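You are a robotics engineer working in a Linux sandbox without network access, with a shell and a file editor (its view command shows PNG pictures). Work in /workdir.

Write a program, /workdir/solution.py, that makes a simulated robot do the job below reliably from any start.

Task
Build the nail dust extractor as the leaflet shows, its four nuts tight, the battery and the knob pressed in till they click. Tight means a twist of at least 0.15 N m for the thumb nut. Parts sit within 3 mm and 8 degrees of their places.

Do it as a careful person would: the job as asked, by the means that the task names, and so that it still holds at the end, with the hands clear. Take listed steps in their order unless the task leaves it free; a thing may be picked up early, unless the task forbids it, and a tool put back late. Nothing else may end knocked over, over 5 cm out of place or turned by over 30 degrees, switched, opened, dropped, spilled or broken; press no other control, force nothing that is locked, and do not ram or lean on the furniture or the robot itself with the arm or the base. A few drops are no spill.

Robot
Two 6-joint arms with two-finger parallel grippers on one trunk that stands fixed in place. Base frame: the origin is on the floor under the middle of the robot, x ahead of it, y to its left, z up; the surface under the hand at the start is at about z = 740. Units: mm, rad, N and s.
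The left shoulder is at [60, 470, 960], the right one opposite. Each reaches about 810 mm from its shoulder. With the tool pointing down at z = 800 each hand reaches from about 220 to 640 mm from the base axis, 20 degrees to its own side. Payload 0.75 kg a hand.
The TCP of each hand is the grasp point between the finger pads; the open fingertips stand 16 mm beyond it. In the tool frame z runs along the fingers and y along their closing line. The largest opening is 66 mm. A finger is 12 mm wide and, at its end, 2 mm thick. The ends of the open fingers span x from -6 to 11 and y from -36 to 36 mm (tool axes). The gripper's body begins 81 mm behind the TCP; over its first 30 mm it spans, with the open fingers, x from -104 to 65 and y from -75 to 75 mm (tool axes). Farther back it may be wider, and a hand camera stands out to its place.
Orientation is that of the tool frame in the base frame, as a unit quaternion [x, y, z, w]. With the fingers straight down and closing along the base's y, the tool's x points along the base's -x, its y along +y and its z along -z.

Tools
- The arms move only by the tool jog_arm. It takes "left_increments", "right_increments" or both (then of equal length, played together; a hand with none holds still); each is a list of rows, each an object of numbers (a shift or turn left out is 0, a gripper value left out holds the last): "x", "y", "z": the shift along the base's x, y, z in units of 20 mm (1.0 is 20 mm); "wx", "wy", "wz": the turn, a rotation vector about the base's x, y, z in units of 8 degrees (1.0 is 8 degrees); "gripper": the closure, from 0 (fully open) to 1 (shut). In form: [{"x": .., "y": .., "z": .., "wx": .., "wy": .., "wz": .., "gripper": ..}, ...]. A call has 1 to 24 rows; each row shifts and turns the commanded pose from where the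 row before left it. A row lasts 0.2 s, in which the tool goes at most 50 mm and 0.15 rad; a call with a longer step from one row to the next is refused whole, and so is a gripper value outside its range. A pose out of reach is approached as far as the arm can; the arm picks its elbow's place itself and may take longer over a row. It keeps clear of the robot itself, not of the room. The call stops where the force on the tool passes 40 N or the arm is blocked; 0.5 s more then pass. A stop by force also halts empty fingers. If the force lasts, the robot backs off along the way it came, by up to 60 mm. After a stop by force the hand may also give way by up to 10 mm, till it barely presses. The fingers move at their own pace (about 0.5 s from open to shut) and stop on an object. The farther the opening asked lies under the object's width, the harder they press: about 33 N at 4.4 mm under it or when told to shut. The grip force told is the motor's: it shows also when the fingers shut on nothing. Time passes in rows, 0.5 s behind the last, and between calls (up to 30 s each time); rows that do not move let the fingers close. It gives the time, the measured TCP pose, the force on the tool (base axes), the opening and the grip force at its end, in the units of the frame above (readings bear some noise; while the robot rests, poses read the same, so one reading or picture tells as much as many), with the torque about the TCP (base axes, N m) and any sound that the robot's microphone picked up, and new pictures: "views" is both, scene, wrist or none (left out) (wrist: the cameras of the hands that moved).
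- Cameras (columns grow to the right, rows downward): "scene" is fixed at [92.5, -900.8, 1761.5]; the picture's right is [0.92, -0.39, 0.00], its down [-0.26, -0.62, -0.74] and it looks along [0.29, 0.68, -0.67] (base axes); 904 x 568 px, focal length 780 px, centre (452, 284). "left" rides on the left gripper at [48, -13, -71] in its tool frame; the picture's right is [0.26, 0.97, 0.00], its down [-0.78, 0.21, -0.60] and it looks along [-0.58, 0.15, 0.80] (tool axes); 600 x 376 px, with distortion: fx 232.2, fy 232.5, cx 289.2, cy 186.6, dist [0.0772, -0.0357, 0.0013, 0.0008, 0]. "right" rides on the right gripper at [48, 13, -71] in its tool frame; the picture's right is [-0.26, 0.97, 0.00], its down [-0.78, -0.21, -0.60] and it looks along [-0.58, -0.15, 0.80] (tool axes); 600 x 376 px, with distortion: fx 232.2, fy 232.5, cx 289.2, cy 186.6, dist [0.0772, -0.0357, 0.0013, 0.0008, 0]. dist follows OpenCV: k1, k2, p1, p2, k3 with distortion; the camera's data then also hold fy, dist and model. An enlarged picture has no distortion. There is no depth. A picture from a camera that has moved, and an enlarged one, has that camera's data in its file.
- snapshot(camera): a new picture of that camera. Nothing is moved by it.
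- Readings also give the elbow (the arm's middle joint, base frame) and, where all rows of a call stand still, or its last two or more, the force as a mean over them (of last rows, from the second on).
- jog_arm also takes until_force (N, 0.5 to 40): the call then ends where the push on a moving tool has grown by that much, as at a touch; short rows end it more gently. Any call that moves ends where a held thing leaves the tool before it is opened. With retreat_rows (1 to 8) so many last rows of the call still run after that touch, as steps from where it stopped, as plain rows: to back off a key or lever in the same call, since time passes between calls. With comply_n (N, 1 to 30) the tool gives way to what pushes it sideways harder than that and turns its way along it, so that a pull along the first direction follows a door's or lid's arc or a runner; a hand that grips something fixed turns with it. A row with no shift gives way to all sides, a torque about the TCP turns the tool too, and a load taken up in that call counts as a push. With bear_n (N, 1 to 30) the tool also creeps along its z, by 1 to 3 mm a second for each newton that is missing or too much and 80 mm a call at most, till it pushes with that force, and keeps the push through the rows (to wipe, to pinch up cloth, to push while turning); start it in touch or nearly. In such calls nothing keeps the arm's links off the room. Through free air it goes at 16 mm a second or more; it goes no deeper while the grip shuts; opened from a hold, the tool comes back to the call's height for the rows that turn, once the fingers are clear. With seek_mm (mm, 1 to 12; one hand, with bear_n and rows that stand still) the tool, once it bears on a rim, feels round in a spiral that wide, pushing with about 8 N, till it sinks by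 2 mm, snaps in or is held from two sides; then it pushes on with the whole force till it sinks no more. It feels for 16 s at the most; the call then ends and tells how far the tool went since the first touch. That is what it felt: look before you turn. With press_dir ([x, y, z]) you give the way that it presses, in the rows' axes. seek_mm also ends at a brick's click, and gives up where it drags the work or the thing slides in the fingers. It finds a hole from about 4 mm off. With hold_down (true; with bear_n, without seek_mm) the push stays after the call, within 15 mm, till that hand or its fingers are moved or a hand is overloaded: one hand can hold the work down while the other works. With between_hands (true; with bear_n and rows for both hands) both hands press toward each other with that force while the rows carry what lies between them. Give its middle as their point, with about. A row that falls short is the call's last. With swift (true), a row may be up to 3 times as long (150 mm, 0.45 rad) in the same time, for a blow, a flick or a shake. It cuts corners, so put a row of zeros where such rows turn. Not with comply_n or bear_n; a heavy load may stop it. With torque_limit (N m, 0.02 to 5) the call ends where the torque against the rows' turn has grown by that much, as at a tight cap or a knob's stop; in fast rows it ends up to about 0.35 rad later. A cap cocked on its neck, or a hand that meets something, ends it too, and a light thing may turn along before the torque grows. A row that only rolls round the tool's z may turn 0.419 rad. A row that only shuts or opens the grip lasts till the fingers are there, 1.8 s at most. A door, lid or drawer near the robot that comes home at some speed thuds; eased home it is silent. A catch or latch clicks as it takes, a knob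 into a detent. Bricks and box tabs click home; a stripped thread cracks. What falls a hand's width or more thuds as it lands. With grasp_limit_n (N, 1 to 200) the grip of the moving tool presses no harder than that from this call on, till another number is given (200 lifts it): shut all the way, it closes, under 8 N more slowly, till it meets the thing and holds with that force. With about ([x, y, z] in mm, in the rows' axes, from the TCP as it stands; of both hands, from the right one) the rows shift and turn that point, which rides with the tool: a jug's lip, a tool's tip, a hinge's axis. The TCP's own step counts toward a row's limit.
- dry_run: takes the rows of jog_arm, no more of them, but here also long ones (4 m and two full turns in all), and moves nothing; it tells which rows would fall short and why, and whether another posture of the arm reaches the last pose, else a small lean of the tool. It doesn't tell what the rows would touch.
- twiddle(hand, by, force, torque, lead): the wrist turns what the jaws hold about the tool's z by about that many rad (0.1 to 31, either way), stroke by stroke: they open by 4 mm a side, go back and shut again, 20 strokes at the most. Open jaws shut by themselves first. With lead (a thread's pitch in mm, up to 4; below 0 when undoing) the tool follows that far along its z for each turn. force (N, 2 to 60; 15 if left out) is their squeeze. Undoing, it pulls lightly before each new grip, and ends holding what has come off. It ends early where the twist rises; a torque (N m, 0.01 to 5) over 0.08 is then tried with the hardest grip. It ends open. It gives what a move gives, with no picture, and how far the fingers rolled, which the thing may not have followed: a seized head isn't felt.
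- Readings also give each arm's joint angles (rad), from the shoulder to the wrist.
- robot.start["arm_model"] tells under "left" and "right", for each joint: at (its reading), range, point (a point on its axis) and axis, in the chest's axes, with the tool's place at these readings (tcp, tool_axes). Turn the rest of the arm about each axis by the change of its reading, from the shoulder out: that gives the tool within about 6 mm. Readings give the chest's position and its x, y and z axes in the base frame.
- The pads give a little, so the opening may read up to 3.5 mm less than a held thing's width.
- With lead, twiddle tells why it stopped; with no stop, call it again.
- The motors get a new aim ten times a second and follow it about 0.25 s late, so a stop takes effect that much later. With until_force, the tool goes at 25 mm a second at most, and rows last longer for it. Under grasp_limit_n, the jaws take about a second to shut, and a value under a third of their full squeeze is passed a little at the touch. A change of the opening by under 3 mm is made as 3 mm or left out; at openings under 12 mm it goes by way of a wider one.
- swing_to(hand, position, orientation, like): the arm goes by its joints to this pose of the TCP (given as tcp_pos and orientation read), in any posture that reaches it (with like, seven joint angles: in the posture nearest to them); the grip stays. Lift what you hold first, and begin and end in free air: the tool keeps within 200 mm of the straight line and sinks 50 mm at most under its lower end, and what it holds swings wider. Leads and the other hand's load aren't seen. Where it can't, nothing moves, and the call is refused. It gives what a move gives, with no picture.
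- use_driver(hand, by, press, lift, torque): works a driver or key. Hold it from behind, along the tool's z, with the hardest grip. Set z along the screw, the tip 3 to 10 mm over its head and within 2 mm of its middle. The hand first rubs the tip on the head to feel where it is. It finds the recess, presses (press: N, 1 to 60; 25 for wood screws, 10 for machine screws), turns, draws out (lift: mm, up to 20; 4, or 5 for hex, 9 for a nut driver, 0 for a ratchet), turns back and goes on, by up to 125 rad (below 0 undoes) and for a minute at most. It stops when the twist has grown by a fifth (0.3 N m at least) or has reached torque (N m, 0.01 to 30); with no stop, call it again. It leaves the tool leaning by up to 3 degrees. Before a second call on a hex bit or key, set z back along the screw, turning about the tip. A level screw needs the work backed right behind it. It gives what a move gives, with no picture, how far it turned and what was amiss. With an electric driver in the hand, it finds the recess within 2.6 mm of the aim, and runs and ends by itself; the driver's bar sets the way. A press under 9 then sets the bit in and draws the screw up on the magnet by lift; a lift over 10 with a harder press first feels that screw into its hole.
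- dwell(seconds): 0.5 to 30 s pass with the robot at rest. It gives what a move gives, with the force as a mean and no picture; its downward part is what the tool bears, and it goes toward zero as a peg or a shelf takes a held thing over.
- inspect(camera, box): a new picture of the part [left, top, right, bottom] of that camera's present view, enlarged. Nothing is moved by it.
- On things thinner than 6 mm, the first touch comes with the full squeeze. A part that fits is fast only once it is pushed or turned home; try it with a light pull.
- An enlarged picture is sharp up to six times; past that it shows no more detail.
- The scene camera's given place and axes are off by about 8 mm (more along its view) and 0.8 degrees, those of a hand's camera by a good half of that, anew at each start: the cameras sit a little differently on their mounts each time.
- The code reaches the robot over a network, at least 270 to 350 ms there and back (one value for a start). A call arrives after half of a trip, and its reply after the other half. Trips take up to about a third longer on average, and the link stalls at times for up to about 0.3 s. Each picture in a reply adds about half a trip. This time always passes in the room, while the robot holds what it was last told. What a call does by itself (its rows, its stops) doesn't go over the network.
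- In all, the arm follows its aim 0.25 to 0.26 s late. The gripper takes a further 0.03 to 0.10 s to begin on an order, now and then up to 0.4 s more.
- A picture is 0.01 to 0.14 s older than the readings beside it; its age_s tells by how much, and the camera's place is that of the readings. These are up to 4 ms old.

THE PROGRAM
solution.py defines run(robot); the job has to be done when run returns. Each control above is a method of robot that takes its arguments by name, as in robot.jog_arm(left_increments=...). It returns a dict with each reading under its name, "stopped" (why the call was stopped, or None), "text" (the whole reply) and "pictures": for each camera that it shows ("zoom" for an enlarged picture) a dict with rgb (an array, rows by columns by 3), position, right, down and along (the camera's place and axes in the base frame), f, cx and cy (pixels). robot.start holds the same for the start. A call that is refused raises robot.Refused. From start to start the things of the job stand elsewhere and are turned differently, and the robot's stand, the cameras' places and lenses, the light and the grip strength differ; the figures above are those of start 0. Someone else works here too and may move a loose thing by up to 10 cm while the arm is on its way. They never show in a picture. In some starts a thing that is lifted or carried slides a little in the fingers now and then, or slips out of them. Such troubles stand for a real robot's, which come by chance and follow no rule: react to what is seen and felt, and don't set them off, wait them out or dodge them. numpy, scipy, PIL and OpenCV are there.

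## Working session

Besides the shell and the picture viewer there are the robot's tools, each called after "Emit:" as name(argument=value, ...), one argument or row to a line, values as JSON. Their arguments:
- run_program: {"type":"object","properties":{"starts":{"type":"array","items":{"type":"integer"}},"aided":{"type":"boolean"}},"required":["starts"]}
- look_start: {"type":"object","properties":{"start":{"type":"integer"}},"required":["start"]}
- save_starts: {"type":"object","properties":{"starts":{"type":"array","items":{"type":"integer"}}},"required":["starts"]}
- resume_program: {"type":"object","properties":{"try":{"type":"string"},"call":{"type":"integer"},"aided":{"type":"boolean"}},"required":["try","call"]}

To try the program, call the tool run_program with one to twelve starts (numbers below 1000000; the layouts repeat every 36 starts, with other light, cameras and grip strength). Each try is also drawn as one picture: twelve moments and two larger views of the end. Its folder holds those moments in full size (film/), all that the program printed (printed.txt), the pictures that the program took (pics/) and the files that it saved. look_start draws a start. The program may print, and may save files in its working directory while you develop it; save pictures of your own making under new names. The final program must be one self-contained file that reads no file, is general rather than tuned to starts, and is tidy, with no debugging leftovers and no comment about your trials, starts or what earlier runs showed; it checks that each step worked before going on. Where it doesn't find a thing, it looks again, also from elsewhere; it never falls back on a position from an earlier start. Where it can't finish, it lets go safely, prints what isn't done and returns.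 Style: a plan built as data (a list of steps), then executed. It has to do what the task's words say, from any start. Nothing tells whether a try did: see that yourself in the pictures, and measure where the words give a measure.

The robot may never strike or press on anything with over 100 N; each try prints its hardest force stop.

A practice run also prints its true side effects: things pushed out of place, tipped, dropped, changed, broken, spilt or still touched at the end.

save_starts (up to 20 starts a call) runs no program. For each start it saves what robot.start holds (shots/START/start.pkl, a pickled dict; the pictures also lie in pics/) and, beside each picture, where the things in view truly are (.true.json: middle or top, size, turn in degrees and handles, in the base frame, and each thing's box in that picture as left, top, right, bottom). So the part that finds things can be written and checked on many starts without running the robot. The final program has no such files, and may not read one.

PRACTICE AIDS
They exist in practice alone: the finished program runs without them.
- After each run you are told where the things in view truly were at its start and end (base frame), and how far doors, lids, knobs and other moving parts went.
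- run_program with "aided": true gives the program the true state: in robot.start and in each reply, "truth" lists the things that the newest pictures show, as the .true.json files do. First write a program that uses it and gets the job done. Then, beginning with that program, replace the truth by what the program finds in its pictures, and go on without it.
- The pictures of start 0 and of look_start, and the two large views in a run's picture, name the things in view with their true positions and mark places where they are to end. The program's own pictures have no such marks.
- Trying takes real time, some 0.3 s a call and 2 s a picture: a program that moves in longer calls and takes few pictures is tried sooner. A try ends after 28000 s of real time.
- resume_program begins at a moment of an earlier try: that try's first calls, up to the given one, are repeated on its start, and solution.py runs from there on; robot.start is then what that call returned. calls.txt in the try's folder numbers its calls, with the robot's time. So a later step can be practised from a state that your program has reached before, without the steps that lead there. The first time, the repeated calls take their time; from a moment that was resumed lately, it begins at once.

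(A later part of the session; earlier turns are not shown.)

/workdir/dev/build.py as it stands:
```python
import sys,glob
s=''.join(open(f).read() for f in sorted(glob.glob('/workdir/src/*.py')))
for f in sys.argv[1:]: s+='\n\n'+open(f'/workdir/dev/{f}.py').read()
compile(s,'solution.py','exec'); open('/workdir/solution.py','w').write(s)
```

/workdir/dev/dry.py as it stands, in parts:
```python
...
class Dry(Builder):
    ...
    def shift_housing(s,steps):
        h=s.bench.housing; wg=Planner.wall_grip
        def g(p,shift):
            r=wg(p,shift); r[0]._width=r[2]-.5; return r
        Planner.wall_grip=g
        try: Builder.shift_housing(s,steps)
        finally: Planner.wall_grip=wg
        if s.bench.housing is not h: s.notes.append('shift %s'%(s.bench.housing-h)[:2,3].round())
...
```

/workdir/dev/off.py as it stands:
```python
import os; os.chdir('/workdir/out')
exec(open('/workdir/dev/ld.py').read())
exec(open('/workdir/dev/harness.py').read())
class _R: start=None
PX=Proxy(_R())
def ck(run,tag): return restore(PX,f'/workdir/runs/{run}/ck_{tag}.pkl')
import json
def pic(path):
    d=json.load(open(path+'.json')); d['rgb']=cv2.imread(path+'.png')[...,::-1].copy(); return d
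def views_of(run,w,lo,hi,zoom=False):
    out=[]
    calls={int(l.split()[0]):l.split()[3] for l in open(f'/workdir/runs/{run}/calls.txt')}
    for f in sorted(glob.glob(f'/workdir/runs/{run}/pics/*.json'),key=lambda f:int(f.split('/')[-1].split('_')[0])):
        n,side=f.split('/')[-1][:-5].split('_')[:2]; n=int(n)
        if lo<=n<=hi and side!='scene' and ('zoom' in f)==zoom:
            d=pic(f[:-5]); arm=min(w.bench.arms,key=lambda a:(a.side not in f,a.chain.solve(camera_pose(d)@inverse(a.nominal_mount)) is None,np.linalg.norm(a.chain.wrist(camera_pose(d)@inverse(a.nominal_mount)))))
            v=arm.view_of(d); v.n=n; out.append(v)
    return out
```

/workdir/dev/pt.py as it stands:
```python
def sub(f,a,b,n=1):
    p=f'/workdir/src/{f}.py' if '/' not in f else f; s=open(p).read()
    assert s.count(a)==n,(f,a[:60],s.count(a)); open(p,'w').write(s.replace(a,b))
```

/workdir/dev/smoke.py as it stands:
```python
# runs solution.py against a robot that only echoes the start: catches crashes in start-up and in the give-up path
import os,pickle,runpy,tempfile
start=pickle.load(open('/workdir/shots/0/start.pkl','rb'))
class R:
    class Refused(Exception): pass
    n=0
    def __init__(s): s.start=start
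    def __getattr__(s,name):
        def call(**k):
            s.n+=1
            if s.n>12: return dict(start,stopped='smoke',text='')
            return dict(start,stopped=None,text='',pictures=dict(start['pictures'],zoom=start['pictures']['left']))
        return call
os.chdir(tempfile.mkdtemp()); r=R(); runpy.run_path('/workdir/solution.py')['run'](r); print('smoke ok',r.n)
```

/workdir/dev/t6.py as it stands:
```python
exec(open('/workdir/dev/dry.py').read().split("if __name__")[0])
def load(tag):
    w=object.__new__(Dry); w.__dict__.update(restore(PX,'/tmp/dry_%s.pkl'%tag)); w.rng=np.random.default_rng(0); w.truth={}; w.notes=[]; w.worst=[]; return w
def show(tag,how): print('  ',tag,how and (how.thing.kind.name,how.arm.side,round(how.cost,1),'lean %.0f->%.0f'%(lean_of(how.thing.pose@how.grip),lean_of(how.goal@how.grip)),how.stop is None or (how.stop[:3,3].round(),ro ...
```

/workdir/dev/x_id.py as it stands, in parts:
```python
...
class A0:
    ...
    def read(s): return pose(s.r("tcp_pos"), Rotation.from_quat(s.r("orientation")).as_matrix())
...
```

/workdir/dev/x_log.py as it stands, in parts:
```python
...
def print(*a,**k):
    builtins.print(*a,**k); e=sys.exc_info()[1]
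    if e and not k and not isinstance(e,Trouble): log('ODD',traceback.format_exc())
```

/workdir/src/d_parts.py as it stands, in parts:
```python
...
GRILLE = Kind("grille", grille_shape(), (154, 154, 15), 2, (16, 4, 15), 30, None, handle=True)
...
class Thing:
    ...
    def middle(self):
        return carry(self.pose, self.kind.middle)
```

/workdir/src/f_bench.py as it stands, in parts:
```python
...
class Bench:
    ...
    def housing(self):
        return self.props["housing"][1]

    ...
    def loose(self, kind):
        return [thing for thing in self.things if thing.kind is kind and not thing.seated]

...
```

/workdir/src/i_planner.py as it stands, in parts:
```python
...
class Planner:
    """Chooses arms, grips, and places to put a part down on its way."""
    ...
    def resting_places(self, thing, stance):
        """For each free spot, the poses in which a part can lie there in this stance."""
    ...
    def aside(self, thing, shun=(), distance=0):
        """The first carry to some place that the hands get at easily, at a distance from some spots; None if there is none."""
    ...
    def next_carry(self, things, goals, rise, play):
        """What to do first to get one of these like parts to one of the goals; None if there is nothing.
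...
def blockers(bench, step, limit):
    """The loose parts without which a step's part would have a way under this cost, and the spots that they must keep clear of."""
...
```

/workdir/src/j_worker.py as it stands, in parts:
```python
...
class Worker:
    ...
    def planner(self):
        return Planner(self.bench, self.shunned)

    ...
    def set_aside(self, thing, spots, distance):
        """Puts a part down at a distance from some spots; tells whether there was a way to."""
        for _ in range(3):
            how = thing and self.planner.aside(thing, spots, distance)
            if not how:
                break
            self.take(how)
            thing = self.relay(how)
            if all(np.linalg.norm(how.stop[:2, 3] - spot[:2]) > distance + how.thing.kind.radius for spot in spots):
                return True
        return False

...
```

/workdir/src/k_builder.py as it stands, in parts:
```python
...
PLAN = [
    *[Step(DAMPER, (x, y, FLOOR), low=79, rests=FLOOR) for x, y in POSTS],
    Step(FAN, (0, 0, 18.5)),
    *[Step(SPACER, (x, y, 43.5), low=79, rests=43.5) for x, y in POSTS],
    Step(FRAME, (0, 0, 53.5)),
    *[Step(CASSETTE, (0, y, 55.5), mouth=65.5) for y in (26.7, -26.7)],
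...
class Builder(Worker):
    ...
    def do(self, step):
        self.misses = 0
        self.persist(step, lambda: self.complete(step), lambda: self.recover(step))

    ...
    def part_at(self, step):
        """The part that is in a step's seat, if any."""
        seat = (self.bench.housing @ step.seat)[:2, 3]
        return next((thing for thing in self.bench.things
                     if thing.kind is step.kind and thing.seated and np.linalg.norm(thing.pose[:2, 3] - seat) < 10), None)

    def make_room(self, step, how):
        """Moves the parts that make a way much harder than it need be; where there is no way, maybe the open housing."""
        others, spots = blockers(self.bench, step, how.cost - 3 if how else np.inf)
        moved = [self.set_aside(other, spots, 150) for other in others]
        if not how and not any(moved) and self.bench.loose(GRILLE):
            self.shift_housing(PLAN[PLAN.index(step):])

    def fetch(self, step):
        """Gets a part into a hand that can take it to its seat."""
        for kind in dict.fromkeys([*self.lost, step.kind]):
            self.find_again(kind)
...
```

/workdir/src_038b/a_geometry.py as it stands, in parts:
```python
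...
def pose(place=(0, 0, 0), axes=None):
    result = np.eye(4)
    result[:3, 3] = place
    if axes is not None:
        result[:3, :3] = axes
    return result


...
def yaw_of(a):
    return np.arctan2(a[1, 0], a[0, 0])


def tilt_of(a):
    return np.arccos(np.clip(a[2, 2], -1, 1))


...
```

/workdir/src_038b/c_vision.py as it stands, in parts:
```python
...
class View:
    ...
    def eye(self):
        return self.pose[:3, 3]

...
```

```bash
cd /workdir && python dev/build.py && ls /tmp/dry_*.pkl; cat > dev/t10.py <<'E'
exec(open('/workdir/dev/t6.py').read())
w=load('034_start35_4'); b=w.bench
print('housing',b.housing[:3,3],b.middle)
for t in b.things: print(t.kind.name,t.middle.round(),'tilt %.0f'%np.degrees(tilt_of(t.pose)),t.seated, t.pose[:3,2].round(2))
for n,(s,p) in b.props.items(): print(n,p[:3,3].round(),round(np.degrees(yaw_of(p))))
step=next(s for s in PLAN if not w.part_at(s)); print(step)
t0=time.time(); show('carry',step.next_carry(w.planner)); print(time.time()-t0)
show('graze',step.next_carry(Planner(b,[],2.5)))
o,sp=blockers(b,step,np.inf); print([x.kind.name for x in o],sp)
E
OMP_NUM_THREADS=1 python dev/t10.py
```

```text
/tmp/dry_034_start35_4.pkl
housing [423.3  23.4 739.4] [448.7  -2.3 740. ]
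wrist rest [ 295. -379.  760.] tilt 15 False [-0.3 -0.   1. ]
cassette [ 569. -339.  759.] tilt 3 False [ 0.  -0.1  1. ]
cassette [ 479. -538.  749.] tilt 0 False [ 0. -0.  1.]
fan [518. 381. 761.] tilt 0 False [ 0. -0.  1.]
battery [ 444. -338.  769.] tilt 0 False [0. 0. 1.]
grille [ 486. -205.  765.] tilt 0 False [ 0. -0.  1.]
frame [497. 199. 757.] tilt 0 False [-0. -0.  1.]
nut [ 420. -393.  755.] tilt 0 False [-0. -0.  1.]
knob [ 449. -467.  748.] tilt 0 False [ 0. -0.  1.]
nut [ 358. -494.  746.] tilt 0 False [ 0. -0.  1.]
nut [ 274. -141.  747.] tilt 0 False [-0.  0.  1.]
nut [283. -73. 747.] tilt 0 False [-0. -0.  1.]
damper [595. 359. 746.] tilt 90 False [1.  0.1 0. ]
damper [475.  77. 753.] tilt 0 True [0. 0. 1.]
damper [370.  75. 753.] tilt 0 True [0. 0. 1.]
damper [477. -28. 753.] tilt 0 True [0. 0. 1.]
spacer [503. 483. 744.] tilt 1 False [ 0. -0.  1.]
spacer [326. 521. 744.] tilt 0 False [ 0. -0.  1.]
spacer [308.  89. 745.] tilt 0 False [-0.  0.  1.]
spacer [334. 479. 743.] tilt 0 False [0. 0. 1.]
robot [0. 0. 0.] 0
housing [423.  23. 739.] 1
walls [449.  -2. 740.] 0
leaflet [656. -47. 740.] 8
left mat [445. 270. 740.] 0
right mat [ 449. -283.  740.] 1
the damper at -52, -52
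   carry None
0.9016180038452148
   graze None
['fan'] [array([595. , 359.5, 745.7]), array([423.7, 272.7, 748. ])]
```

```bash
cd /workdir && cat >> dev/t10.py <<'E'
how=w.planner.aside(o[0],sp,150); show('aside',how)
os.environ['V']='1'
try: w.do(step)
except Trouble as e: print(e)
print(w.notes)
E
OMP_NUM_THREADS=1 python dev/t10.py | tail -8
```

```text
the damper at -52, -52
   carry None
0.8350968360900879
   graze None
['fan'] [array([595. , 359.5, 745.7]), array([423.7, 272.7, 748. ])]
   aside None
FAILED the damper at -52, -52
["!the damper at -52, -52: the damper can't be got to its place @complete>fit>fetch", "!the damper at -52, -52: the damper can't be got to its place @complete>fit>fetch", "!the damper at -52, -52: the damper can't be got to its place @complete>fit>fetch"]
```

```bash
cd /workdir && cat > dev/t11.py <<'E'
exec(open('/workdir/dev/t6.py').read())
w=load('034_start35_4'); b=w.bench
step=next(s for s in PLAN if not w.part_at(s)); print(step)
o,sp=blockers(b,step,np.inf)
print([p[0][:3,3].round() for p in w.planner.resting_places(o[0],np.eye(4))])
for d in (150,100,70,40):
  for s in (sp,sp[:1]):
    t0=time.time(); how=w.planner.aside(o[0],s,d); show('aside %d %d %.1fs'%(d,len(s),time.time()-t0),how)
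E
OMP_NUM_THREADS=1 python dev/t11.py | tail -12
```

```text
the damper at -52, -52
[array([449., 348., 748.]), array([474., 348., 748.]), array([499., 348., 748.]), array([524., 348., 748.])]
   aside 150 2 0.6s None
   aside 150 1 0.6s None
   aside 100 2 0.6s None
   aside 100 1 0.6s None
   aside 70 2 0.6s None
   aside 70 1 0.5s None
   aside 40 2 0.5s None
   aside 40 1 0.6s ('fan', 'left', np.float64(0.0), 'lean 0->0', (array([449., 348., 748.]), np.float64(0.0)))
```

```bash
cd /workdir && cat > /tmp/p2.py <<'E'
exec(open('/workdir/dev/pt.py').read())
sub('j_worker','''            how = thing and self.planner.aside(thing, spots, distance)
''','''            how = thing in self.bench.things and self.planner.aside(thing, spots, distance)
''')
sub('k_builder','''        moved = [self.set_aside(other, spots, 150) for other in others]
        if not how and not any(moved) and self.bench.loose(GRILLE):
            self.shift_housing(PLAN[PLAN.index(step):])
''','''        moved = [self.set_aside(other, spots, 150) for other in others]
        if not how and not any(moved):
            for other in others:
                self.set_aside(other, spots[:1], 50)
            if self.bench.loose(GRILLE):
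                self.shift_housing(PLAN[PLAN.index(step):])
''')
E
python /tmp/p2.py; python dev/build.py; OMP_NUM_THREADS=1 python dev/t10.py | tail -5
(OMP_NUM_THREADS=1 python dev/dry.py 6 s6 $(cat out/worlds.txt) 038_start170 > /dev/null 2>&1 &) ; (OMP_NUM_THREADS=1 python dev/dry.py 7 s7 $(cat out/worlds.txt) 038_start170 >/dev/null 2>&1 &)
```

```text
   aside None
(0.0, 'fan', 'l', 0, 'stop') [518. 381. 761.] [449. 348. 748.]
(3.7, 'damper', 'l', 39, 'stop') [595. 359. 746.] [549. 348. 748.]
(0.3, 'damper', 'l', 5, '') [548. 348. 753.] True
[]
```

```bash
cd /workdir && cat src/c_vision.py src/d_parts.py src/e_calibration.py
```

```text
# ---------------------------------------------------------------- pictures

LIGHT = np.array([1, 1, 1]) / 3
BLUE, TEAL, GREEN = np.array([-0.7, 0, 0.7]), np.array([-0.9, 0.45, 0.45]), np.array([-0.5, 1, -0.5])
RED, YELLOW = np.array([1.6, -0.8, -0.8]), np.array([2.0, 2.0, -4.0])


def camera_pose(picture):
    axes = np.column_stack([picture["right"], picture["down"], picture["along"]])
    return pose(picture["position"], Rotation.from_matrix(axes).as_matrix())


class View:
    """A picture with the place that it was taken from, and the solids that stand in its way."""

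    def __init__(self, picture, place):
        self.rgb, self.pose = picture["rgb"], place
        self.height, self.width = self.rgb.shape[:2]
        self.focal = np.array([picture["f"], picture.get("fy", picture["f"])])
        self.centre = np.array([picture["cx"], picture["cy"]]) - 0.5
        self.lens = np.array(picture["dist"], float) if "dist" in picture else None
        self.tone = np.log(self.rgb.astype(np.float32) + 12)
        self.tool, self.angles, self.covers, self.tinted = None, None, [], True

    @property
    def eye(self):
        return self.pose[:3, 3]

    def depth(self, points):
        return (points - self.eye) @ self.pose[:3, 2]

    def project(self, points):
        local = (points - self.eye) @ self.pose[:3, :3]
        ray = local[..., :2] / np.maximum(local[..., 2:], 1)
        if self.lens is not None:
            k1, k2, p1, p2 = self.lens[:4]
            x, y = ray[..., 0], ray[..., 1]
            r = np.minimum(x * x + y * y, 2.2)
            gain = 1 + k1 * r + k2 * r * r
            ray = np.stack([x * gain + 2 * p1 * x * y + p2 * (r + 2 * x * x),
                            y * gain + p1 * (r + 2 * y * y) + 2 * p2 * x * y], -1)
        return ray * self.focal + self.centre

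    def rays(self, pixels):
        ray = (np.reshape(pixels, (-1, 1, 2)) - self.centre) / self.focal
        if self.lens is not None:
            ray = cv2.undistortPoints(ray, np.eye(3), self.lens)
        return np.c_[ray.reshape(-1, 2), np.ones(len(ray))] @ self.pose[:3, :3].T

    def on_level(self, pixels, z):
        rays = self.rays(pixels)
        return self.eye + rays * ((z - self.eye[2]) / np.minimum(rays[:, 2:], -1e-3))

    def sample(self, image, pixels):
        pixels = pixels.astype(np.float32)
        return cv2.remap(image, pixels[..., 0], pixels[..., 1], cv2.INTER_LINEAR, borderMode=cv2.BORDER_REPLICATE)

    def frames(self, pixels):
        x, y = pixels[..., 0], pixels[..., 1]
        return (x > 2) & (x < self.width - 3) & (y > 2) & (y < self.height - 3)

    def shows(self, points):
        """Which points lie in the picture with nothing in front of them."""
        shown = self.frames(self.project(points)) & (self.depth(points) > 20)
        for solid, place, grown in self.covers:
            back = inverse(place)
            shown &= ~solid.hides(carry(back, points), carry(back, self.eye), grown)
        return shown

    def behind(self, solids):
        """The same view, with these placed solids known to stand in its way."""
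        view = copy.copy(self)
        view.covers = self.covers + [(solid, place, 1.0) for solid, place in solids]
        return view

    def table_mask(self):
        """Which pixels show the table, or what stands on it."""
        pixels = np.stack(np.meshgrid(np.arange(3, self.width, 4), np.arange(3, self.height, 4)), -1)
        shown = self.shows(self.on_level(pixels, TABLE + 20)).reshape(pixels.shape[:2]).astype(np.uint8)
        return cv2.resize(shown, (self.width, self.height), interpolation=cv2.INTER_NEAREST)

    def patches(self):
        """The colour's name, the middle pixel and the area (square mm) of each coloured patch."""
        tone, table = cv2.GaussianBlur(self.tone, (0, 0), 1.0), self.table_mask() > 0
        light, hues = tone.mean(-1), -np.diff(tone, axis=-1)
        bright = table & (light >= np.percentile(light[table], 60)) & (light < 5.55) & (np.abs(hues).max(-1) < 0.12)
        red, yellow = np.moveaxis(hues - (np.median(hues[bright], 0) if bright.any() else 0), -1, 0)
        dark = light < np.percentile(light[table], 80) - 0.95
        yellower = yellow - cv2.morphologyEx(yellow, cv2.MORPH_OPEN, np.ones((21, 21), np.uint8))
        masks = {"blue": (red < -0.2) & (yellow < -0.19), "teal": (red < -0.2) & (np.abs(yellow) < 0.15),
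                 "copper": (red > 0.1) & (yellow > 0.025) & ~dark, "pink": (red > 0.18) & (yellow < 0.01) & ~dark,
                 "cream": (yellower > 0.042) & (yellow > 0.03) & (np.abs(red - 0.02) < 0.05) & ~dark,
                 "black": cv2.morphologyEx(np.uint8(dark), cv2.MORPH_OPEN, np.ones((11, 11), np.uint8)) > 0}
        for colour, mask in masks.items():
            _, _, sizes, middles = cv2.connectedComponentsWithStats(np.uint8(mask & table))
            for count, middle in zip(sizes[1:, 4], middles[1:]):
                a, b, c = self.on_level(middle + np.array([[0, 0], [1, 0], [0, 1]]), TABLE + 12)
                yield colour, middle, count * np.linalg.norm(np.cross(b - a, c - a))

    def edge_maps(self, slack):
        """For each of eight directions, how strong an edge runs within slack pixels."""
        tone = cv2.GaussianBlur(self.tone, (0, 0), 0.9)
        dx, dy = cv2.Sobel(tone, cv2.CV_32F, 1, 0) / 4, cv2.Sobel(tone, cv2.CV_32F, 0, 1) / 4
        steps = np.array([contrast(dx * x + dy * y) for x, y, _ in compass(16)[:8].astype(np.float32)])
        steps *= steps > 0.9 * steps.max(0)
        disc = cv2.getStructuringElement(cv2.MORPH_ELLIPSE, (2 * slack + 1,) * 2)
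        return np.array([cv2.GaussianBlur(cv2.dilate(s * s / (s * s + 0.005), disc), (0, 0), slack * 0.7) for s in steps])


def contrast(step):
    """Size of a step in log colour, with a change of hue counted more than one of brightness."""
    grey = step.mean(-1)
    return np.sqrt(grey ** 2 + 2 * ((step - grey[..., None]) ** 2).sum(-1))


def edge_rows(points, along, towards=(0, 0, 0), tint=(0, 0, 0)):
    """Edge points with their direction, one of their sides, and the tint that this side has more of (if known)."""
    return np.hstack([np.broadcast_to(column, (len(points), 3)) for column in (points, along, towards, tint)])


class Shape:
    """The edges of a part in its own frame, and its solids."""

    def __init__(self, step=None, solids=()):
        self.step = step
        self.edges = self.near_edges = np.zeros((0, 12))
        self.solids, self.drums, self.blocks = list(solids), [], []

    def points_between(self, a, b):
        a, b = np.array(a, float), np.array(b, float)
        count = max(2, int(np.linalg.norm(b - a) / self.step))
        return a + (np.arange(count)[:, None] + 0.5) / count * (b - a), unit(b - a)

    def line(self, a, b, *side):
        self.edges = np.vstack([self.edges, edge_rows(*self.points_between(a, b), *side)])

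    def rectangle(self, xs, ys, z, tint=(0, 0, 0), corner=0.0):
        """The inside has more of the tint."""
        for x, inwards in zip(xs, (1, -1)):
            self.line((x, ys[0] + corner, z), (x, ys[1] - corner, z), (inwards, 0, 0), tint)
        for y, inwards in zip(ys, (1, -1)):
            self.line((xs[0] + corner, y, z), (xs[1] - corner, y, z), (0, inwards, 0), tint)

    def rim(self, x, y, z, radius, tint):
        out = compass(max(12, int(2 * np.pi * radius / self.step)))
        return edge_rows([x, y, z] + radius * out, np.cross(UP, out), -out, tint)

    def circle(self, x, y, z, radius, tint=(0, 0, 0)):
        self.edges = np.vstack([self.edges, self.rim(x, y, z, radius, tint)])

    def lips(self, *rectangle):
        """The inner edges of a rim, which are sharp only where one looks over the rim."""
        count = len(self.edges)
        self.rectangle(*rectangle)
        self.edges, self.near_edges = self.edges[:count], self.edges[count:]

    def drum(self, x, y, radius, heights, tint=None):
        """An upright cylinder; without a tint, only its flanks count as edges."""
        self.drums.append((x, y, radius, heights, tint))
        self.solids.append(Solid([[x, y, z] + radius * out for z in np.subtract(heights, (0, 0.5)) for out in compass(12)]))

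    def block(self, half_x, half_y, heights, rounding, corner, tint, levels=(-1, 1)):
        """A box whose level edges and upright corners are rounded; levels tells if its foot and its top count."""
        half = np.array([half_x, half_y, (heights[1] - heights[0]) / 2])
        self.blocks.append((np.mean(heights) * UP, half, (rounding, rounding, corner), tint, levels))
        self.solids.append(box((-half_x, half_x), (-half_y, half_y), np.subtract(heights, (0, 0.5))))

    def drum_outline(self, eye, x, y, radius, heights, tint):
        away = np.r_[eye[:2] - [x, y], 0]
        ratio = radius / (np.linalg.norm(away) + 1e-9)
        for side in (1, -1) if ratio < 0.7 else ():
            out = unit(away) * ratio + side * np.cross(UP, unit(away)) * np.sqrt(1 - ratio ** 2)
            ends = [[x, y, z] + radius * out for z in heights]
            yield edge_rows(*self.points_between(*ends), -out, (0, 0, 0) if tint is None else tint)
        for z, outwards in zip(heights, (-1, 1)) if tint is not None else ():
            rows = self.rim(x, y, z, radius, tint)
            flank_seen = ((eye - rows[:, :3]) * rows[:, 6:9]).sum(1) < 0
            yield rows[flank_seen != ((eye[2] - z) * outwards > 0)]

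    def block_outline(self, eye, middle, half, roundings, tint, levels):
        for axis, others in enumerate(([1, 2], [0, 2], [0, 1])):
            along, rounding = np.eye(3)[axis], roundings[axis]
            length = half[axis] - roundings[2 if axis < 2 else 0]
            for signs in itertools.product((1, -1), levels if axis < 2 else (1, -1)):
                corner = np.zeros(3)
                corner[others] = (half[others] - rounding) * signs
                sight = (eye - middle - corner) * (1 - along)
                out = unit(np.cross(along, sight))
                out = out * np.sign(out @ corner) + sight * rounding / (sight @ sight)
                if (out[others] * signs > 0).all():
                    ends = [middle + corner + rounding * out + end * length * along for end in (-1, 1)]
                    yield edge_rows(*self.points_between(*ends), -out, tint)

    def visible(self, eye):
        """The edge rows that can be seen from the eye."""
        near = self.near_edges[((eye - self.near_edges[:, :3]) * self.near_edges[:, 6:9]).sum(1) < 0.05 * eye[2]]
        edges = np.vstack([self.edges, near, *(rows for drum in self.drums for rows in self.drum_outline(eye, *drum))])
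        for solid in self.solids:
            edges = edges[~solid.hides(edges[:, :3], eye, -0.3)]
        return np.vstack([edges, *(rows for block in self.blocks for rows in self.block_outline(eye, *block))])


def edge_pixels(view, shape, place):
    """Points, pixels, normals and tint steps of a shape's edges that the view shows."""
    edges = shape.visible(carry(inverse(place), view.eye))
    edges = edges[view.shows(carry(place, edges[:, :3]))]
    points = carry(place, edges[:, :3])
    pixels = view.project(points)
    along = view.project(points + 0.3 * edges[:, 3:6] @ place[:3, :3].T) - pixels
    normals = along[:, ::-1] * [-1, 1] / (np.linalg.norm(along, axis=1)[:, None] + 1e-9)
    towards = view.project(points + 0.3 * edges[:, 6:9] @ place[:3, :3].T) - pixels
    return points, pixels, normals, edges[:, 9:] * np.sign((towards * normals).sum(1))[:, None]


def edge_candidates(view, pixels, normals, tints, reach, stride):
    """Offsets and weights of the picture's edges along each normal."""
    offsets = np.arange(-reach - 2, reach + 3) * stride
    across = pixels[:, None] + normals[:, None] * offsets[None, :, None]
    along = (normals[:, ::-1] * [1, -1])[:, None]
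    profile = sum(view.sample(view.tone, across + k * along) for k in (-3, -1.5, 0, 1.5, 3)) / 5
    step = profile[:, 2:] - profile[:, :-2]
    size = np.where(tints.any(1)[:, None] & view.tinted, (step * tints[:, None]).sum(2), contrast(step))
    before, here, after = size[:, :-2], size[:, 1:-1], size[:, 2:]
    peak = (here > before) & (here >= after) & (here > 0) & view.frames(across[:, 2:-2])
    fraction = 0.5 * (before - after) / np.minimum(before - 2 * here + after, -1e-9)
    return offsets[2:-2] + peak * fraction * stride, peak * (here ** 2 / (here ** 2 + 0.06 ** 2)) ** 1.5


class Fit:
    """A shape's pose as its edges in some views tell it, given a guess and that guess's covariance."""
    WIDE, NEAR, FINE = (9, 7, 5, 3.5, 2.5, 1.7, 1.2, 1), (4, 3, 2, 1.4, 1), (2, 1.4, 1)

    def __init__(self, views, shape, guess, covariance, blurs=NEAR, start=None, stride=1.0):
        self.pose = guess if start is None else start
        pivot = guess[:3, 3]
        self.support, self.count, self.information = 0.0, 0, np.zeros((6, 6))
        prior = np.linalg.inv(covariance)
        for blur in np.multiply(blurs, stride):
            slopes, offsets, weights = [], [], []
            for view in views:
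                points, pixels, normals, tints = edge_pixels(view, shape, self.pose)
                if len(points):
                    push = np.stack([((view.project(points + 0.05 * axis) - pixels) * normals).sum(1) / 0.05
                                     for axis in np.eye(3)], 1)
                    slopes.append(np.c_[push, np.cross(points - pivot, push)])
                    found = edge_candidates(view, pixels, normals, tints, int(2.5 * blur / stride) + 2, stride)
                    offsets.append(found[0])
                    weights.append(found[1])
            if not slopes:
                self.support, self.count = 0.0, 0
                break
            slopes, offsets, weights = np.vstack(slopes), np.vstack(offsets), np.vstack(weights)
            so_far, twist = twist_between(guess, self.pose, pivot), np.zeros(6)
            for _ in range(4):
                likely = weights * np.exp(-0.5 * ((offsets - (slopes @ twist)[:, None]) / blur) ** 2)
                total = likely.sum(1)
                trust = 0.3 * total / (total + 0.15) / blur ** 2
                aim = (likely * offsets).sum(1) / (total + 1e-9)
                self.information = slopes.T @ (slopes * trust[:, None])
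                twist = np.linalg.solve(self.information + prior, slopes.T @ (trust * aim) - prior @ so_far)
            self.pose = nudged(self.pose, twist, pivot)
            self.support, self.count = likely.max(1).sum(), len(likely)

    @property
    def quality(self):
        return self.support / (self.count + 5)


def search(views, shape, places, yaws, keep=5, slack=2, stance=np.eye(4)):
    """The poses among these places and yaws at which the shape's edges best meet the pictures' edges, with scores."""
    scores, counts = np.zeros((2, len(yaws), len(places)))
    middle = places.mean(0)
    for view in views:
        maps, mask = view.edge_maps(slack), view.table_mask()
        for i, yaw in enumerate(yaws):
            turned = flat((0, 0, 0), yaw) @ stance
            edges = shape.visible(carry(inverse(turned), view.eye - middle))
            edges = edges[::len(edges) // 120 + 1]
            points = places[:, None] + carry(turned, edges[:, :3])
            pixels = view.project(points)
            along = view.project(points + edges[:, 3:6] @ turned[:3, :3].T) - pixels
            bins = np.rint(np.arctan2(along[..., 0], -along[..., 1]) * 8 / np.pi).astype(int) % 8
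            framed = view.frames(pixels)
            x, y = (np.rint(pixels) * framed[..., None]).astype(int).transpose(2, 0, 1)
            shown = framed * mask[y, x]
            scores[i] += (maps[bins, y, x] * shown).mean(1)
            counts[i] += shown.mean(1)
    scores /= counts + 0.3
    best = []
    for _ in range(keep):
        i, j = np.unravel_index(scores.argmax(), scores.shape)
        best.append((scores[i, j], flat(places[j], yaws[i]) @ stance))
        near = np.linalg.norm(places - places[j], axis=1) < 3 * shape.step
        scores[np.ix_(np.abs(wrapped(yaws - yaws[i])) < 0.2, near)] = -1
    return best


# ---------------------------------------------------------------- the parts (mm); each stands on its origin

WALL_TOP, FLOOR, DECK, POST_TOP = 77.7, 8.5, 46.1, 88.5
HOUSING_MIDDLE = np.array([25.0, -26.0, 0.0])
POSTS = [(52.5, 52.5), (52.5, -52.5), (-52.5, 52.5), (-52.5, -52.5)]


def housing_shape():
    """The origin is under the middle of the posts; x points to the back, y to the left."""
    s = Shape(4)
    s.rectangle((-81.9, 132.1), (-81.9, 81.9), WALL_TOP)
    s.rectangle((-78.2, 78.2), (-78.2, 78.2), WALL_TOP, -LIGHT)
    s.rectangle((-78.2, 78.2), (-78.2, 78.2), FLOOR)
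    s.rectangle((-81.9, 132.1), (-134.1, -81.9), DECK)
    s.rectangle((25.1, 93.8), (-125.2, -90.6), DECK, -LIGHT)
    s.rectangle((25.1, 93.8), (-125.2, -90.6), DECK - 24.4)
    s.line((-81.9, -134.1, 6), (132.1, -134.1, 6))
    s.line((-81.9, -134.1, 6), (-81.9, -81.9, 6))
    for y, top in ((-134.1, DECK), (-81.9, DECK), (81.9, WALL_TOP)):
        s.line((-81.9, y, 6), (-81.9, y, top))
    s.solids = [box(xs, ys, (0, top)) for xs, ys, top in (
        ((-82, -78), (-82, 82), WALL_TOP), ((78, 132), (-82, 82), WALL_TOP), ((-82, 132), (78, 82), WALL_TOP),
        ((-82, 132), (-82, -78), WALL_TOP), ((-82, 25), (-134, -80), DECK), ((94, 132), (-134, -80), DECK),
        ((-82, 132), (-134, -125.2), DECK), ((-82, 132), (-90.6, -80), DECK), ((-80, 80), (-80, 80), FLOOR))]
    for x, y in POSTS:
        s.drum(x, y, 2.35, (FLOOR + 3, POST_TOP - 2))
    for y in (50, -50):
        s.drum(105, y, 3.8, (WALL_TOP + 1, 86))
    s.drum(-42, -108, 2.85, (DECK + 1, 54))
    return s


def mat_shape(half_x, pins, rails):
    s = Shape(6)
    s.rectangle((-half_x, half_x), (-145, 145), 8, -LIGHT, 10)
    s.solids = [box((-half_x - 1, half_x + 1), (-146, 146), (0, 6))]
    s.solids += [box((x - 2.5, x + 2.5), (y - 2.5, y + 2.5), (6, 12)) for x, y in pins]
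    s.solids += [box((-20, 130), (y - 4.5, y + 4.5), (6, 15.5)) for y in rails]
    return s


def wedge(front, back, half_width):
    """The room that the leaflet takes, which leans back along x."""
    profile = (front, 0), (front + 148.5, 264), (back - 40, 264), (back, 0)
    return Solid([(x, y, z) for x, z in profile for y in (-half_width, half_width)])


def leaflet_shape():
    s, up = Shape(8, [wedge(0, 190, 211)]), np.array([0.49, 0, 0.87])
    for height in (0, 8, 96, 184, 272, 303):
        s.line(height * up + [0, -210, 0], height * up + [0, 210, 0])
    for y in (-210, -101.5, 0, 101.5, 210):
        s.line((0, y, 0), (303 if abs(y) > 200 else 272) * up + [0, y, 0])
    return s


def ring_shape(radius, tint):
    s = Shape(0.8)
    s.drum(0, 0, radius, (0.35, 9.45), tint)
    s.circle(0, 0, 9.2, 2.82, -LIGHT)
    return s


def nut_shape():
    s = Shape(1.2)
    s.drum(0, 0, 11.0, (4.2, 13.5), RED)
    s.circle(0, 0, 14, 3.5, -LIGHT)
    s.circle(0, 0, 14, 10.6)
    s.circle(0, 0, 0, 3.3, -LIGHT)
    return s


def knob_shape():
    s = Shape(1.2)
    s.drum(0, 0, 10.97, (0, 14.6), RED)
    s.circle(0, 0, 16, 9.6)
    for radius in (3.25, 3.3, 3.35):  # the bore is what tells its underside, so it counts threefold
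        s.circle(0, 0, 0, radius, -LIGHT)
    return s


def fan_shape():
    s = Shape(3)
    s.block(60, 60, (0, 25), 0.1, 6, -LIGHT)
    s.rectangle((-60, 60), (-60, 60), 25, corner=7)
    s.circle(0, 0, 25, 55.7)
    s.circle(0, 0, 25.6, 14.1, LIGHT)
    for x, y in POSTS:
        s.circle(x, y, 24.3, 2.8, -LIGHT)
    return s


def frame_shape():
    """Its bar and its pockets run along x."""
    s = Shape(3)
    for side in (1, -1):
        s.line((side * 60, -44, 11.5), (side * 60, 44, 11.5))
        s.line((-40, side * 8.55, 11.5), (40, side * 8.55, 11.5), (0, -side, 0), LIGHT)
        s.line((-40, side * 45.4, 11.5), (40, side * 45.4, 11.5))
        for end in (1, -1):
            s.line((end * 41.5, side * 10, 11.5), (end * 41.5, side * 42, 11.5))
            s.line((end * 3, side * 12, 2), (end * 3, side * 40, 2), (-end, 0, 0), LIGHT)
            s.line((end * 36.1, side * 12, 2), (end * 36.1, side * 40, 2), (end, 0, 0), LIGHT)
        s.solids += [box((side * 41.5, side * 60), (-60, 60), (0, 11.4)), box((-42, 42), (side * 45, side * 47), (0, 11.4))]
    s.solids.append(box((-42, 42), (-8.5, 8.5), (0, 11.4)))
    for x, y in POSTS:
        s.drum(x, y, 6, (13, 22.6))
        s.circle(x, y, 23, 5.9, LIGHT)
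        s.circle(x, y, 22.6, 2.8, -LIGHT)
    return s


def cassette_shape():
    s = Shape(2)
    s.block(40.65, 17.7, (0, 20), 0.5, 1.5, TEAL)
    s.lips((-39.2, 39.2), (-16.2, 16.2), 19.55, -TEAL, 2)
    return s


def grille_shape():
    """Its slots run along x."""
    s = Shape(3)
    s.rectangle((-77.2, 77.2), (-77.2, 77.2), 1.3, corner=6)
    for y in range(-40, 41, 10):
        for xs in ((11.5, 60.6), (-60.6, -11.5)):
            s.rectangle(xs, (y - 2.3, y + 2.3), 1.3, -LIGHT, 1.3)
    for x, y in POSTS:
        s.circle(x, y, 1.3, 2.5, -LIGHT)
    s.drum(0, 0, 8, (1.5, 14.4), RED)
    s.solids.append(box((-77, 77), (-77, 77), (0, 1.3)))
    return s


def battery_shape():
    s = Shape(2)
    s.block(33.9, 16.8, (0, 42), 2.5, 2.5, -LIGHT)
    for x in (-7, 0, 7):
        s.rectangle((x - 2.5, x + 2.5), (-9.5, 9.5), 42, GREEN, 1)
    return s


def rest_shape():
    s = Shape(3)
    s.block(76.3, 23.2, (0, 12), 0.5, 8, RED, levels=(-1,))
    s.block(76.1, 23.1, (12, 30), 7.5, 7.5, RED, levels=(1,))
    for x in (50, -50):
        s.circle(x, 0, 0, 4.6, -LIGHT)
    return s


class Kind:
    """A sort of part.

    turns: in how many headings it fits (0: in any).
    hold: the width of what the fingers hold, and from which height to which they may hold it.
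    squeeze: the force to hold it with. handle: it is held by something round.
    colour: the name of the colour that gives it away. topples: how many of its ways to lie are looked for.
    """

    def __init__(self, name, shape, size, turns, hold, squeeze, colour, handle=False, topples=0):
        self.name, self.shape, self.size, self.turns = name, shape, np.array(size, float), turns
        self.width, self.lowest, self.highest = hold
        self.squeeze, self.colour, self.handle = squeeze, colour, handle or not turns
        self.middle = size[2] / 2 * UP
        self.radius = np.hypot(*size[:2]) / 2 if turns else size[0] / 2
        self.corners = np.vstack([solid.corners for solid in shape.solids])
        self.skin = Solid(self.corners).skin(max(6.0, self.radius / 5))
        falls = [(0, 0, 0), (0, np.pi / 2, 0), (0, np.pi, 0), (np.pi / 2, 0, 0)][:topples + 1]
        self.stances = [self.standing(spin(fall)) for fall in falls]
        self.leanings = [] if turns else [self.standing(spin([0, tilt, 0])) for tilt in (0.45, 0.95)]
        self.reversible = topples == 1

    def extent(self, direction):
        """Its size along a direction of its own frame."""
        if self.turns:
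            return np.abs(direction) @ self.size
        return self.size[0] * np.hypot(*direction[:2]) + self.size[2] * abs(direction[2])

    def standing(self, turn):
        """Its pose when it lies turned so, with its middle over the origin."""
        return pose(self.extent(turn[2]) / 2 * UP - turn @ self.middle, turn)

    def alike(self, place):
        """The poses that look like this one."""
        count = self.turns or 24
        return [place @ flat((0, 0, 0), i * 2 * np.pi / count) for i in range(count)]


DAMPER = Kind("damper", ring_shape(7.49, BLUE), (15, 15, 10), 0, (15, 2.7, 10), 14, "blue", topples=1)
SPACER = Kind("spacer", ring_shape(6.03, YELLOW), (12, 12, 10), 0, (12, 2.7, 10), 15, "cream", topples=1)
FAN = Kind("fan", fan_shape(), (120, 120, 25), 4, (40, 17, 25.6), 30, "black", handle=True)
FRAME = Kind("frame", frame_shape(), (120, 120, 23), 2, (17, 3.5, 11.5), 30, None)
CASSETTE = Kind("cassette", cassette_shape(), (81.3, 35.4, 20), 2, (35.4, 11.5, 20), 15, "teal", topples=3)
GRILLE = Kind("grille", grille_shape(), (154, 154, 15), 2, (16, 4, 15), 30, None, handle=True)
NUT = Kind("nut", nut_shape(), (22, 22, 14), 0, (22, 4.5, 14), 15, "copper", topples=2)
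KNOB = Kind("knob", knob_shape(), (22, 22, 16), 0, (22, 5, 14.6), 20, "copper", topples=2)
BATTERY = Kind("battery", battery_shape(), (68, 34, 42), 2, (34, 33.5, 39.5), 30, "black", topples=3)
REST = Kind("wrist rest", rest_shape(), (152, 46, 30), 2, (46, 5, 24), 20, "pink", topples=3)
HOUSING = housing_shape()
KIT = {REST: 1, CASSETTE: 2, FAN: 1, BATTERY: 1, GRILLE: 1, FRAME: 1, NUT: 4, KNOB: 1, DAMPER: 4, SPACER: 4}
PATCH_AREAS = {"blue": (60, 500), "cream": (50, 350), "copper": (70, 1000), "teal": (300, 5000),
               "pink": (1500, 15000), "black": (1200, 25000)}

ROBOT_DECK = Shape(solids=[box((-300, 188), (-700, 700), (0, 838))])

# What surrounds the housing, from its middle: a wall and a shelf, where the leaflet may be, and where to look for props.
WALLS = Shape(solids=[box((-900, 600), (600, 700), (0, 800)), box((100, 600), (-900, -615), (0, 800))])
LEAFLET_ZONE = Shape(solids=[wedge(155, 480, 300)])
PINS = list(itertools.product((-66, -112), (-105.6, -35.2, 35.2, 105.6)))
PROPS = {"left mat": (mat_shape(135.5, PINS, ()), (-15, 300, 0), (72, 42)),
         "right mat": (mat_shape(143, (), (21.5, 96.5)), (-5, -295, 0), (72, 42)),
         "leaflet": (leaflet_shape(), (225, 0, 0), (60, 90))}
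MATS = ["left mat", "right mat"]


class Thing:
    """A part that has been found."""

    def __init__(self, kind, place):
        self.kind, self.pose = kind, place
        self.seated, self.fast, self.turned = False, False, 0.0

    @property
    def middle(self):
        return carry(self.pose, self.kind.middle)


# ---------------------------------------------------------------- calibration

class Calibration:
    """Finds each arm's joint offsets and camera mount from its views of things that lie flat and still."""
    ARM_DOUBT = np.r_[0.03, 0.03, 0.04, 0.06, 0.04, 0.05, [4.0] * 3, [0.005] * 3]

    def __init__(self, arms):
        self.arms = arms
        self.state = np.zeros(24)
        self.prior = self.state.copy()
        self.doubt = np.tile(self.ARM_DOUBT, 2)
        self.covariance = np.diag(self.doubt ** 2)
        self.marks, self.sightings = {}, []

    def add_mark(self, name, place):
        self.marks[name] = len(self.state)
        values = np.r_[place[:3, 3], yaw_of(place)]
        self.state, self.prior = np.r_[self.state, values], np.r_[self.prior, values]
        self.doubt = np.r_[self.doubt, 40, 40, 1.0, 0.2]
        self.solve(0)

    def mark(self, name, state=None):
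        values = (self.state if state is None else state)[self.marks[name]:]
        return flat(values[:3], values[3])

    def seen_from(self, state, arm, angles, name):
        """The pose of a mark in the camera's frame."""
        values = state[12 * self.arms.index(arm):]
        camera = arm.chain.forward(angles + values[:6]) @ arm.nominal_mount @ pose(values[6:9], spin(values[9:12]))
        return inverse(camera) @ self.mark(name, state)

    def miss(self, arm, angles, name, camera, place):
        """How far the model puts a mark from this place, and how that changes with the model."""
        def error(state):
            return twist_between(place, camera @ self.seen_from(state, arm, angles, name), place[:3, 3])
        now, slopes = error(self.state), np.zeros((6, len(self.state)))
        first = 12 * self.arms.index(arm)
        for i in [*range(first, first + 12), *range(self.marks[name], self.marks[name] + 4)]:
            slopes[:, i] = (error(self.state + 1e-5 * np.eye(len(self.state))[i]) - now) / 1e-5
        return now, slopes

    def expect(self, arm, view, name):
        """Where the view should show a mark, with the covariance of that."""
        place = self.mark(name)
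        slopes = self.miss(arm, view.angles, name, view.pose, place)[1]
        return place, slopes @ self.covariance @ slopes.T + moved_spread(spread(1, 0.25), place[:3, 3] - view.eye)

    def add(self, arm, view, name, fit):
        floor = moved_spread(spread(0.25, 0.06), fit.pose[:3, 3] - view.eye) + spread(0.15, 0.06)
        covariance = np.linalg.inv(fit.information + np.linalg.inv(spread(100, 30))) * 4 + floor
        self.sightings.append((arm, view.angles, name, view.pose, fit.pose, np.linalg.inv(covariance)))
        self.solve()

    def solve(self, rounds=3):
        self.misfits = []
        for i in range(rounds + 1):
            matrix, vector = np.diag(self.doubt ** -2.0), (self.prior - self.state) / self.doubt ** 2
            self.misfits = []
            for *sighting, weight in self.sightings:
                error, slopes = self.miss(*sighting)
                self.misfits.append(error @ weight @ error)
                weight = weight / (1 + (i > 0) * self.misfits[-1] / 20)
                matrix, vector = matrix + slopes.T @ weight @ slopes, vector - slopes.T @ weight @ error
            self.covariance = np.linalg.inv(matrix)
            if rounds:
                self.state = self.state + self.covariance @ vector
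        for arm, values in zip(self.arms, self.state[:24].reshape(2, 12)):
            arm.offsets, arm.mount = values[:6].copy(), pose(values[6:9], spin(values[9:]))
```

```bash
cd /workdir; sleep 560; cat out/dry_s6.txt out/dry_s7.txt | cut -c1-200
```

```text
037_start108 seed 6 L0 ok 40s carries 28 worst [(3.9, 'wrist rest', 'r', 0, 'stop'), (4.7, 'cassette', 'r', 24, 'stop')] | nut>[430. -71.] ; wrist rest>[ 416. -137.] ; nut>[325.   1.] ; nut>[363. 125.
035_start37 seed 6 L1 ok 24s carries 22 worst [(2.1, 'damper', 'l', 30, ''), (3.0, 'wrist rest', 'r', 25, '')] | cassette>[ 491. -538.] ; frame>[574. 189.] ; shift [-24.  -5.]
037_start110 seed 6 L2 ok 63s carries 24 worst [(4.0, 'cassette', 'r', 35, 'stop'), (4.9, 'wrist rest', 'r', 0, 'stop')] | damper>[340. -10.] ; nut>[ 357. -225.] ; knob>[ 387. -418.]
037_start111 seed 6 L3 ok 33s carries 26 worst [(3.8, 'wrist rest', 'r', 0, 'stop'), (4.2, 'cassette', 'r', 20, 'stop')] | knob>[ 691. -411.] ; cassette>[ 538. -422.] ; shift [-40.   0.] ; battery>[ 5
037_start112 seed 6 L4 FAILED the nut at -52, -52 46s carries 19 worst [(2.8, 'nut', 'l', 35, ''), (3.5, 'cassette', 'r', 0, 'stop')] | wrist rest>[ 371. -316.] ; nut>[587. -29.] ; shift [-40.   0.] ;
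035_start41 seed 6 L5 ok 57s carries 24 worst [(5.2, 'cassette', 'r', 30, 'stop'), (5.5, 'wrist rest', 'r', 0, 'stop')] | damper>[651. 283.] ; knob>[ 331. -259.] ; nut>[ 346. -142.] ; cassette>[ 551. 
037_start114 seed 6 L6 ok 24s carries 20 worst [(2.5, 'cassette', 'r', 25, ''), (3.5, 'wrist rest', 'r', 30, '')] | nut>[442. 157.] ; damper>[306.  17.] ; cassette>[ 468. -478.] ; nut>[456. 234.]
037_start115 seed 6 L7 ok 25s carries 22 worst [(3.0, 'wrist rest', 'r', 25, ''), (4.1, 'damper', 'l', 44, 'stop')] | spacer>[284. 197.] ; cassette>[ 553. -501.] ; shift [-24.   5.]
037_start116 seed 6 L8 ok 34s carries 24 worst [(4.2, 'grille', 'r', 35, ''), (4.8, 'damper', 'l', 45, 'stop')] | battery>[ 422. -251.] ; cassette>[ 551. -381.] ; battery>[ 493. -264.] ; knob>[ 360. -
037_start117 seed 6 L9 ok 55s carries 25 worst [(2.9, 'grille', 'r', 35, ''), (6.8, 'spacer', 'l', 50, 'stop')] | damper>[611. 366.] ; spacer>[293. 306.] ; nut>[ 464. -336.] ; nut>[ 528. -389.] ; nut>
037_start118 seed 6 L10 ok 39s carries 25 worst [(4.3, 'cassette', 'r', 0, 'stop'), (4.9, 'frame', 'l', 35, '')] | spacer>[356. 376.] ; fan>[503. 436.] ; frame>[502. 219.]
037_start119 seed 6 L11 ok 38s carries 24 worst [(3.9, 'cassette', 'r', 5, 'stop'), (4.7, 'wrist rest', 'r', 0, 'stop')] | spacer>[316. 175.] ; battery>[ 480. -261.]
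035_start48 seed 6 L12 ok 36s carries 23 worst [(4.5, 'wrist rest', 'l', 35, ''), (6.1, 'wrist rest', 'r', 0, 'stop')] | damper>[455. 335.] ; damper>[431. 292.] ; damper>[ 400. -116.] ; nut>[ 666. -20
035_start49 seed 6 L13 ok 38s carries 25 worst [(4.9, 'battery', 'r', 45, 'stop'), (9.9, 'battery', 'r', 50, 'stop')] | frame>[529. 409.] ; spacer>[353. 430.] ; nut>[301. 202.]
037_start108 seed 7 L0 ok 35s carries 26 worst [(3.6, 'battery', 'r', 15, 'stop'), (6.7, 'cassette', 'r', 21, 'stop')] | cassette>[ 704. -266.] ; battery>[ 603. -164.] ; nut>[368. 144.] ; knob>[ 580. 
035_start37 seed 7 L1 ok 25s carries 22 worst [(3.0, 'wrist rest', 'r', 25, ''), (3.1, 'damper', 'l', 40, '')] | damper>[292. 220.] ; damper>[311. 204.] ; shift [-24.  -5.] ; knob>[ 671. -389.]
037_start110 seed 7 L2 ok 59s carries 24 worst [(4.5, 'cassette', 'r', 30, 'stop'), (4.9, 'wrist rest', 'r', 0, 'stop')] | nut>[ 363. -173.] ; nut>[363. -27.] ; knob>[ 351. -409.]
037_start111 seed 7 L3 ok 37s carries 23 worst [(3.2, 'damper', 'l', 40, ''), (3.8, 'cassette', 'r', 20, 'stop')] | wrist rest>[ 344. -274.] ; spacer>[626. 456.] ; cassette>[ 680. -202.]
037_start112 seed 7 L4 ok 35s carries 23 worst [(3.7, 'wrist rest', 'r', 0, 'stop'), (3.9, 'nut', 'r', 40, '')] | spacer>[374. 316.] ; damper>[396. 491.] ; shift [-24.   5.] ; nut>[ 287. -171.]
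035_start41 seed 7 L5 ok 67s carries 23 worst [(4.9, 'wrist rest', 'r', 0, 'stop'), (5.4, 'cassette', 'r', 30, 'stop')] | cassette>[ 473. -435.] ; spacer>[389. 411.] ; nut>[ 320. -233.] ; nut>[ 550. -
037_start114 seed 7 L6 ok 26s carries 20 worst [(3.0, 'cassette', 'r', 25, ''), (3.9, 'wrist rest', 'r', 35, '')] | nut>[ 511. -550.] ; spacer>[445. 434.] ; spacer>[489. 471.] ; nut>[ 296. -299.]
037_start115 seed 7 L7 ok 26s carries 22 worst [(3.0, 'wrist rest', 'r', 25, ''), (4.1, 'damper', 'l', 44, 'stop')] | nut>[ 344. -321.] ; spacer>[399. 493.] ; shift [-24.   5.]
037_start116 seed 7 L8 ok 40s carries 24 worst [(2.9, 'grille', 'r', 35, ''), (4.8, 'damper', 'l', 45, 'stop')] | cassette>[ 543. -368.] ; nut>[333. -87.] ; nut>[324. 155.] ; nut>[284. -69.]
037_start117 seed 7 L9 ok 43s carries 24 worst [(2.9, 'battery', 'r', 30, ''), (2.9, 'grille', 'r', 35, '')] | nut>[ 400. -128.] ; damper>[250. 340.] ; spacer>[273. 511.] ; wrist rest>[ 359. -237.]
037_start118 seed 7 L10 ok 48s carries 24 worst [(3.5, 'spacer', 'l', 15, 'stop'), (4.9, 'battery', 'r', 0, 'stop')] | cassette>[ 536. -491.] ; cassette>[ 495. -515.] ; shift [-23.  10.] ; knob>[ 362.
037_start119 seed 7 L11 ok 39s carries 24 worst [(3.8, 'cassette', 'r', 5, 'stop'), (5.1, 'wrist rest', 'r', 0, 'stop')] | damper>[367.  78.] ; knob>[ 346. -197.] ; spacer>[526. 564.] ; battery>[ 536.
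035_start48 seed 7 L12 ok 47s carries 23 worst [(4.4, 'wrist rest', 'l', 35, ''), (6.0, 'wrist rest', 'r', 0, 'stop')] | knob>[ 673. -246.] ; spacer>[435. 357.] ; damper>[432. 252.] ; cassette>[ 668. 
```

```bash
cd /workdir && grep FAILED out/dry_s6.txt | cut -c1-900; cat > dev/t12.py <<'E'
exec(open('/workdir/dev/t6.py').read())
w=load(sys.argv[1]); b=w.bench
print('housing',b.housing[:3,3],b.middle,np.degrees(yaw_of(b.housing)))
for t in b.things:
    if not t.seated: print(t.kind.name,t.middle.round(),'tilt %.0f'%np.degrees(tilt_of(t.pose)),t.seated, t.pose[:3,2].round(2))
for n,(s,p) in b.props.items(): print(n,p[:3,3].round(),round(np.degrees(yaw_of(p))))
step=next(s for s in PLAN if not w.part_at(s)); print(step)
t0=time.time(); show('carry',step.next_carry(w.planner)); print(time.time()-t0)
show('graze',step.next_carry(Planner(b,[],2.5)))
o,sp=blockers(b,step,np.inf); print([x.kind.name for x in o],sp)
E
OMP_NUM_THREADS=1 python dev/t12.py 037_start112_6
```

```text
037_start112 seed 6 L4 FAILED the nut at -52, -52 46s carries 19 worst [(2.8, 'nut', 'l', 35, ''), (3.5, 'cassette', 'r', 0, 'stop')] | wrist rest>[ 371. -316.] ; nut>[587. -29.] ; shift [-40.   0.] ; knob>[ 333. -485.] ; nut>[548. -36.] ; nut>[ 621. -142.] ; !the nut at -52, -52: the nut can't be got to its place @complete>fit>fetch ; !the nut at -52, -52: the nut can't be got to its place @complete>fit>fetch ; !the nut at -52, -52: the nut can't be got to its place @complete>fit>fetch
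housing [397.1  66.7 738.8] [462.   40.6 740. ] -0.23294188169641566
wrist rest [ 371. -316.  763.] tilt 0 False [ 0. -0.  1.]
battery [ 445. -299.  768.] tilt 0 False [0. 0. 1.]
nut [548. -36. 747.] tilt 0 False [-0.  0.  1.]
knob [ 333. -485.  748.] tilt 0 False [0. 0. 1.]
robot [0. 0. 0.] 0
housing [397.  67. 739.] 0
walls [462.  41. 740.] 0
leaflet [694.  27. 740.] -6
left mat [454. 327. 740.] 0
right mat [ 449. -243.  740.] 0
the nut at -52, -52
   carry None
1.4912848472595215
   graze None
[] []
```

```bash
cd /workdir && python dev/build.py harness x_log x_full && python dev/smoke.py | tail -3 | cut -c1-200; sleep 500; grep -c ' ok ' out/dry_s6.txt out/dry_s7.txt; grep -v ' ok ' out/dry_s[67].txt | cut -c1-400
```

```text
<run_path>.Trouble: the calibration failed 12 times

smoke ok 24
out/dry_s6.txt:28
out/dry_s7.txt:30
out/dry_s6.txt:037_start112 seed 6 L4 FAILED the nut at -52, -52 46s carries 19 worst [(2.8, 'nut', 'l', 35, ''), (3.5, 'cassette', 'r', 0, 'stop')] | wrist rest>[ 371. -316.] ; nut>[587. -29.] ; shift [-40.   0.] ; knob>[ 333. -485.] ; nut>[548. -36.] ; nut>[ 621. -142.] ; !the nut at -52, -52: the nut can't be got to its place @complete>fit>fetch ; !the nut at -52, -52: the nut can't be got to i
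```

```bash
cd /workdir && cp -r src src_039
```

```text
(no output)
```

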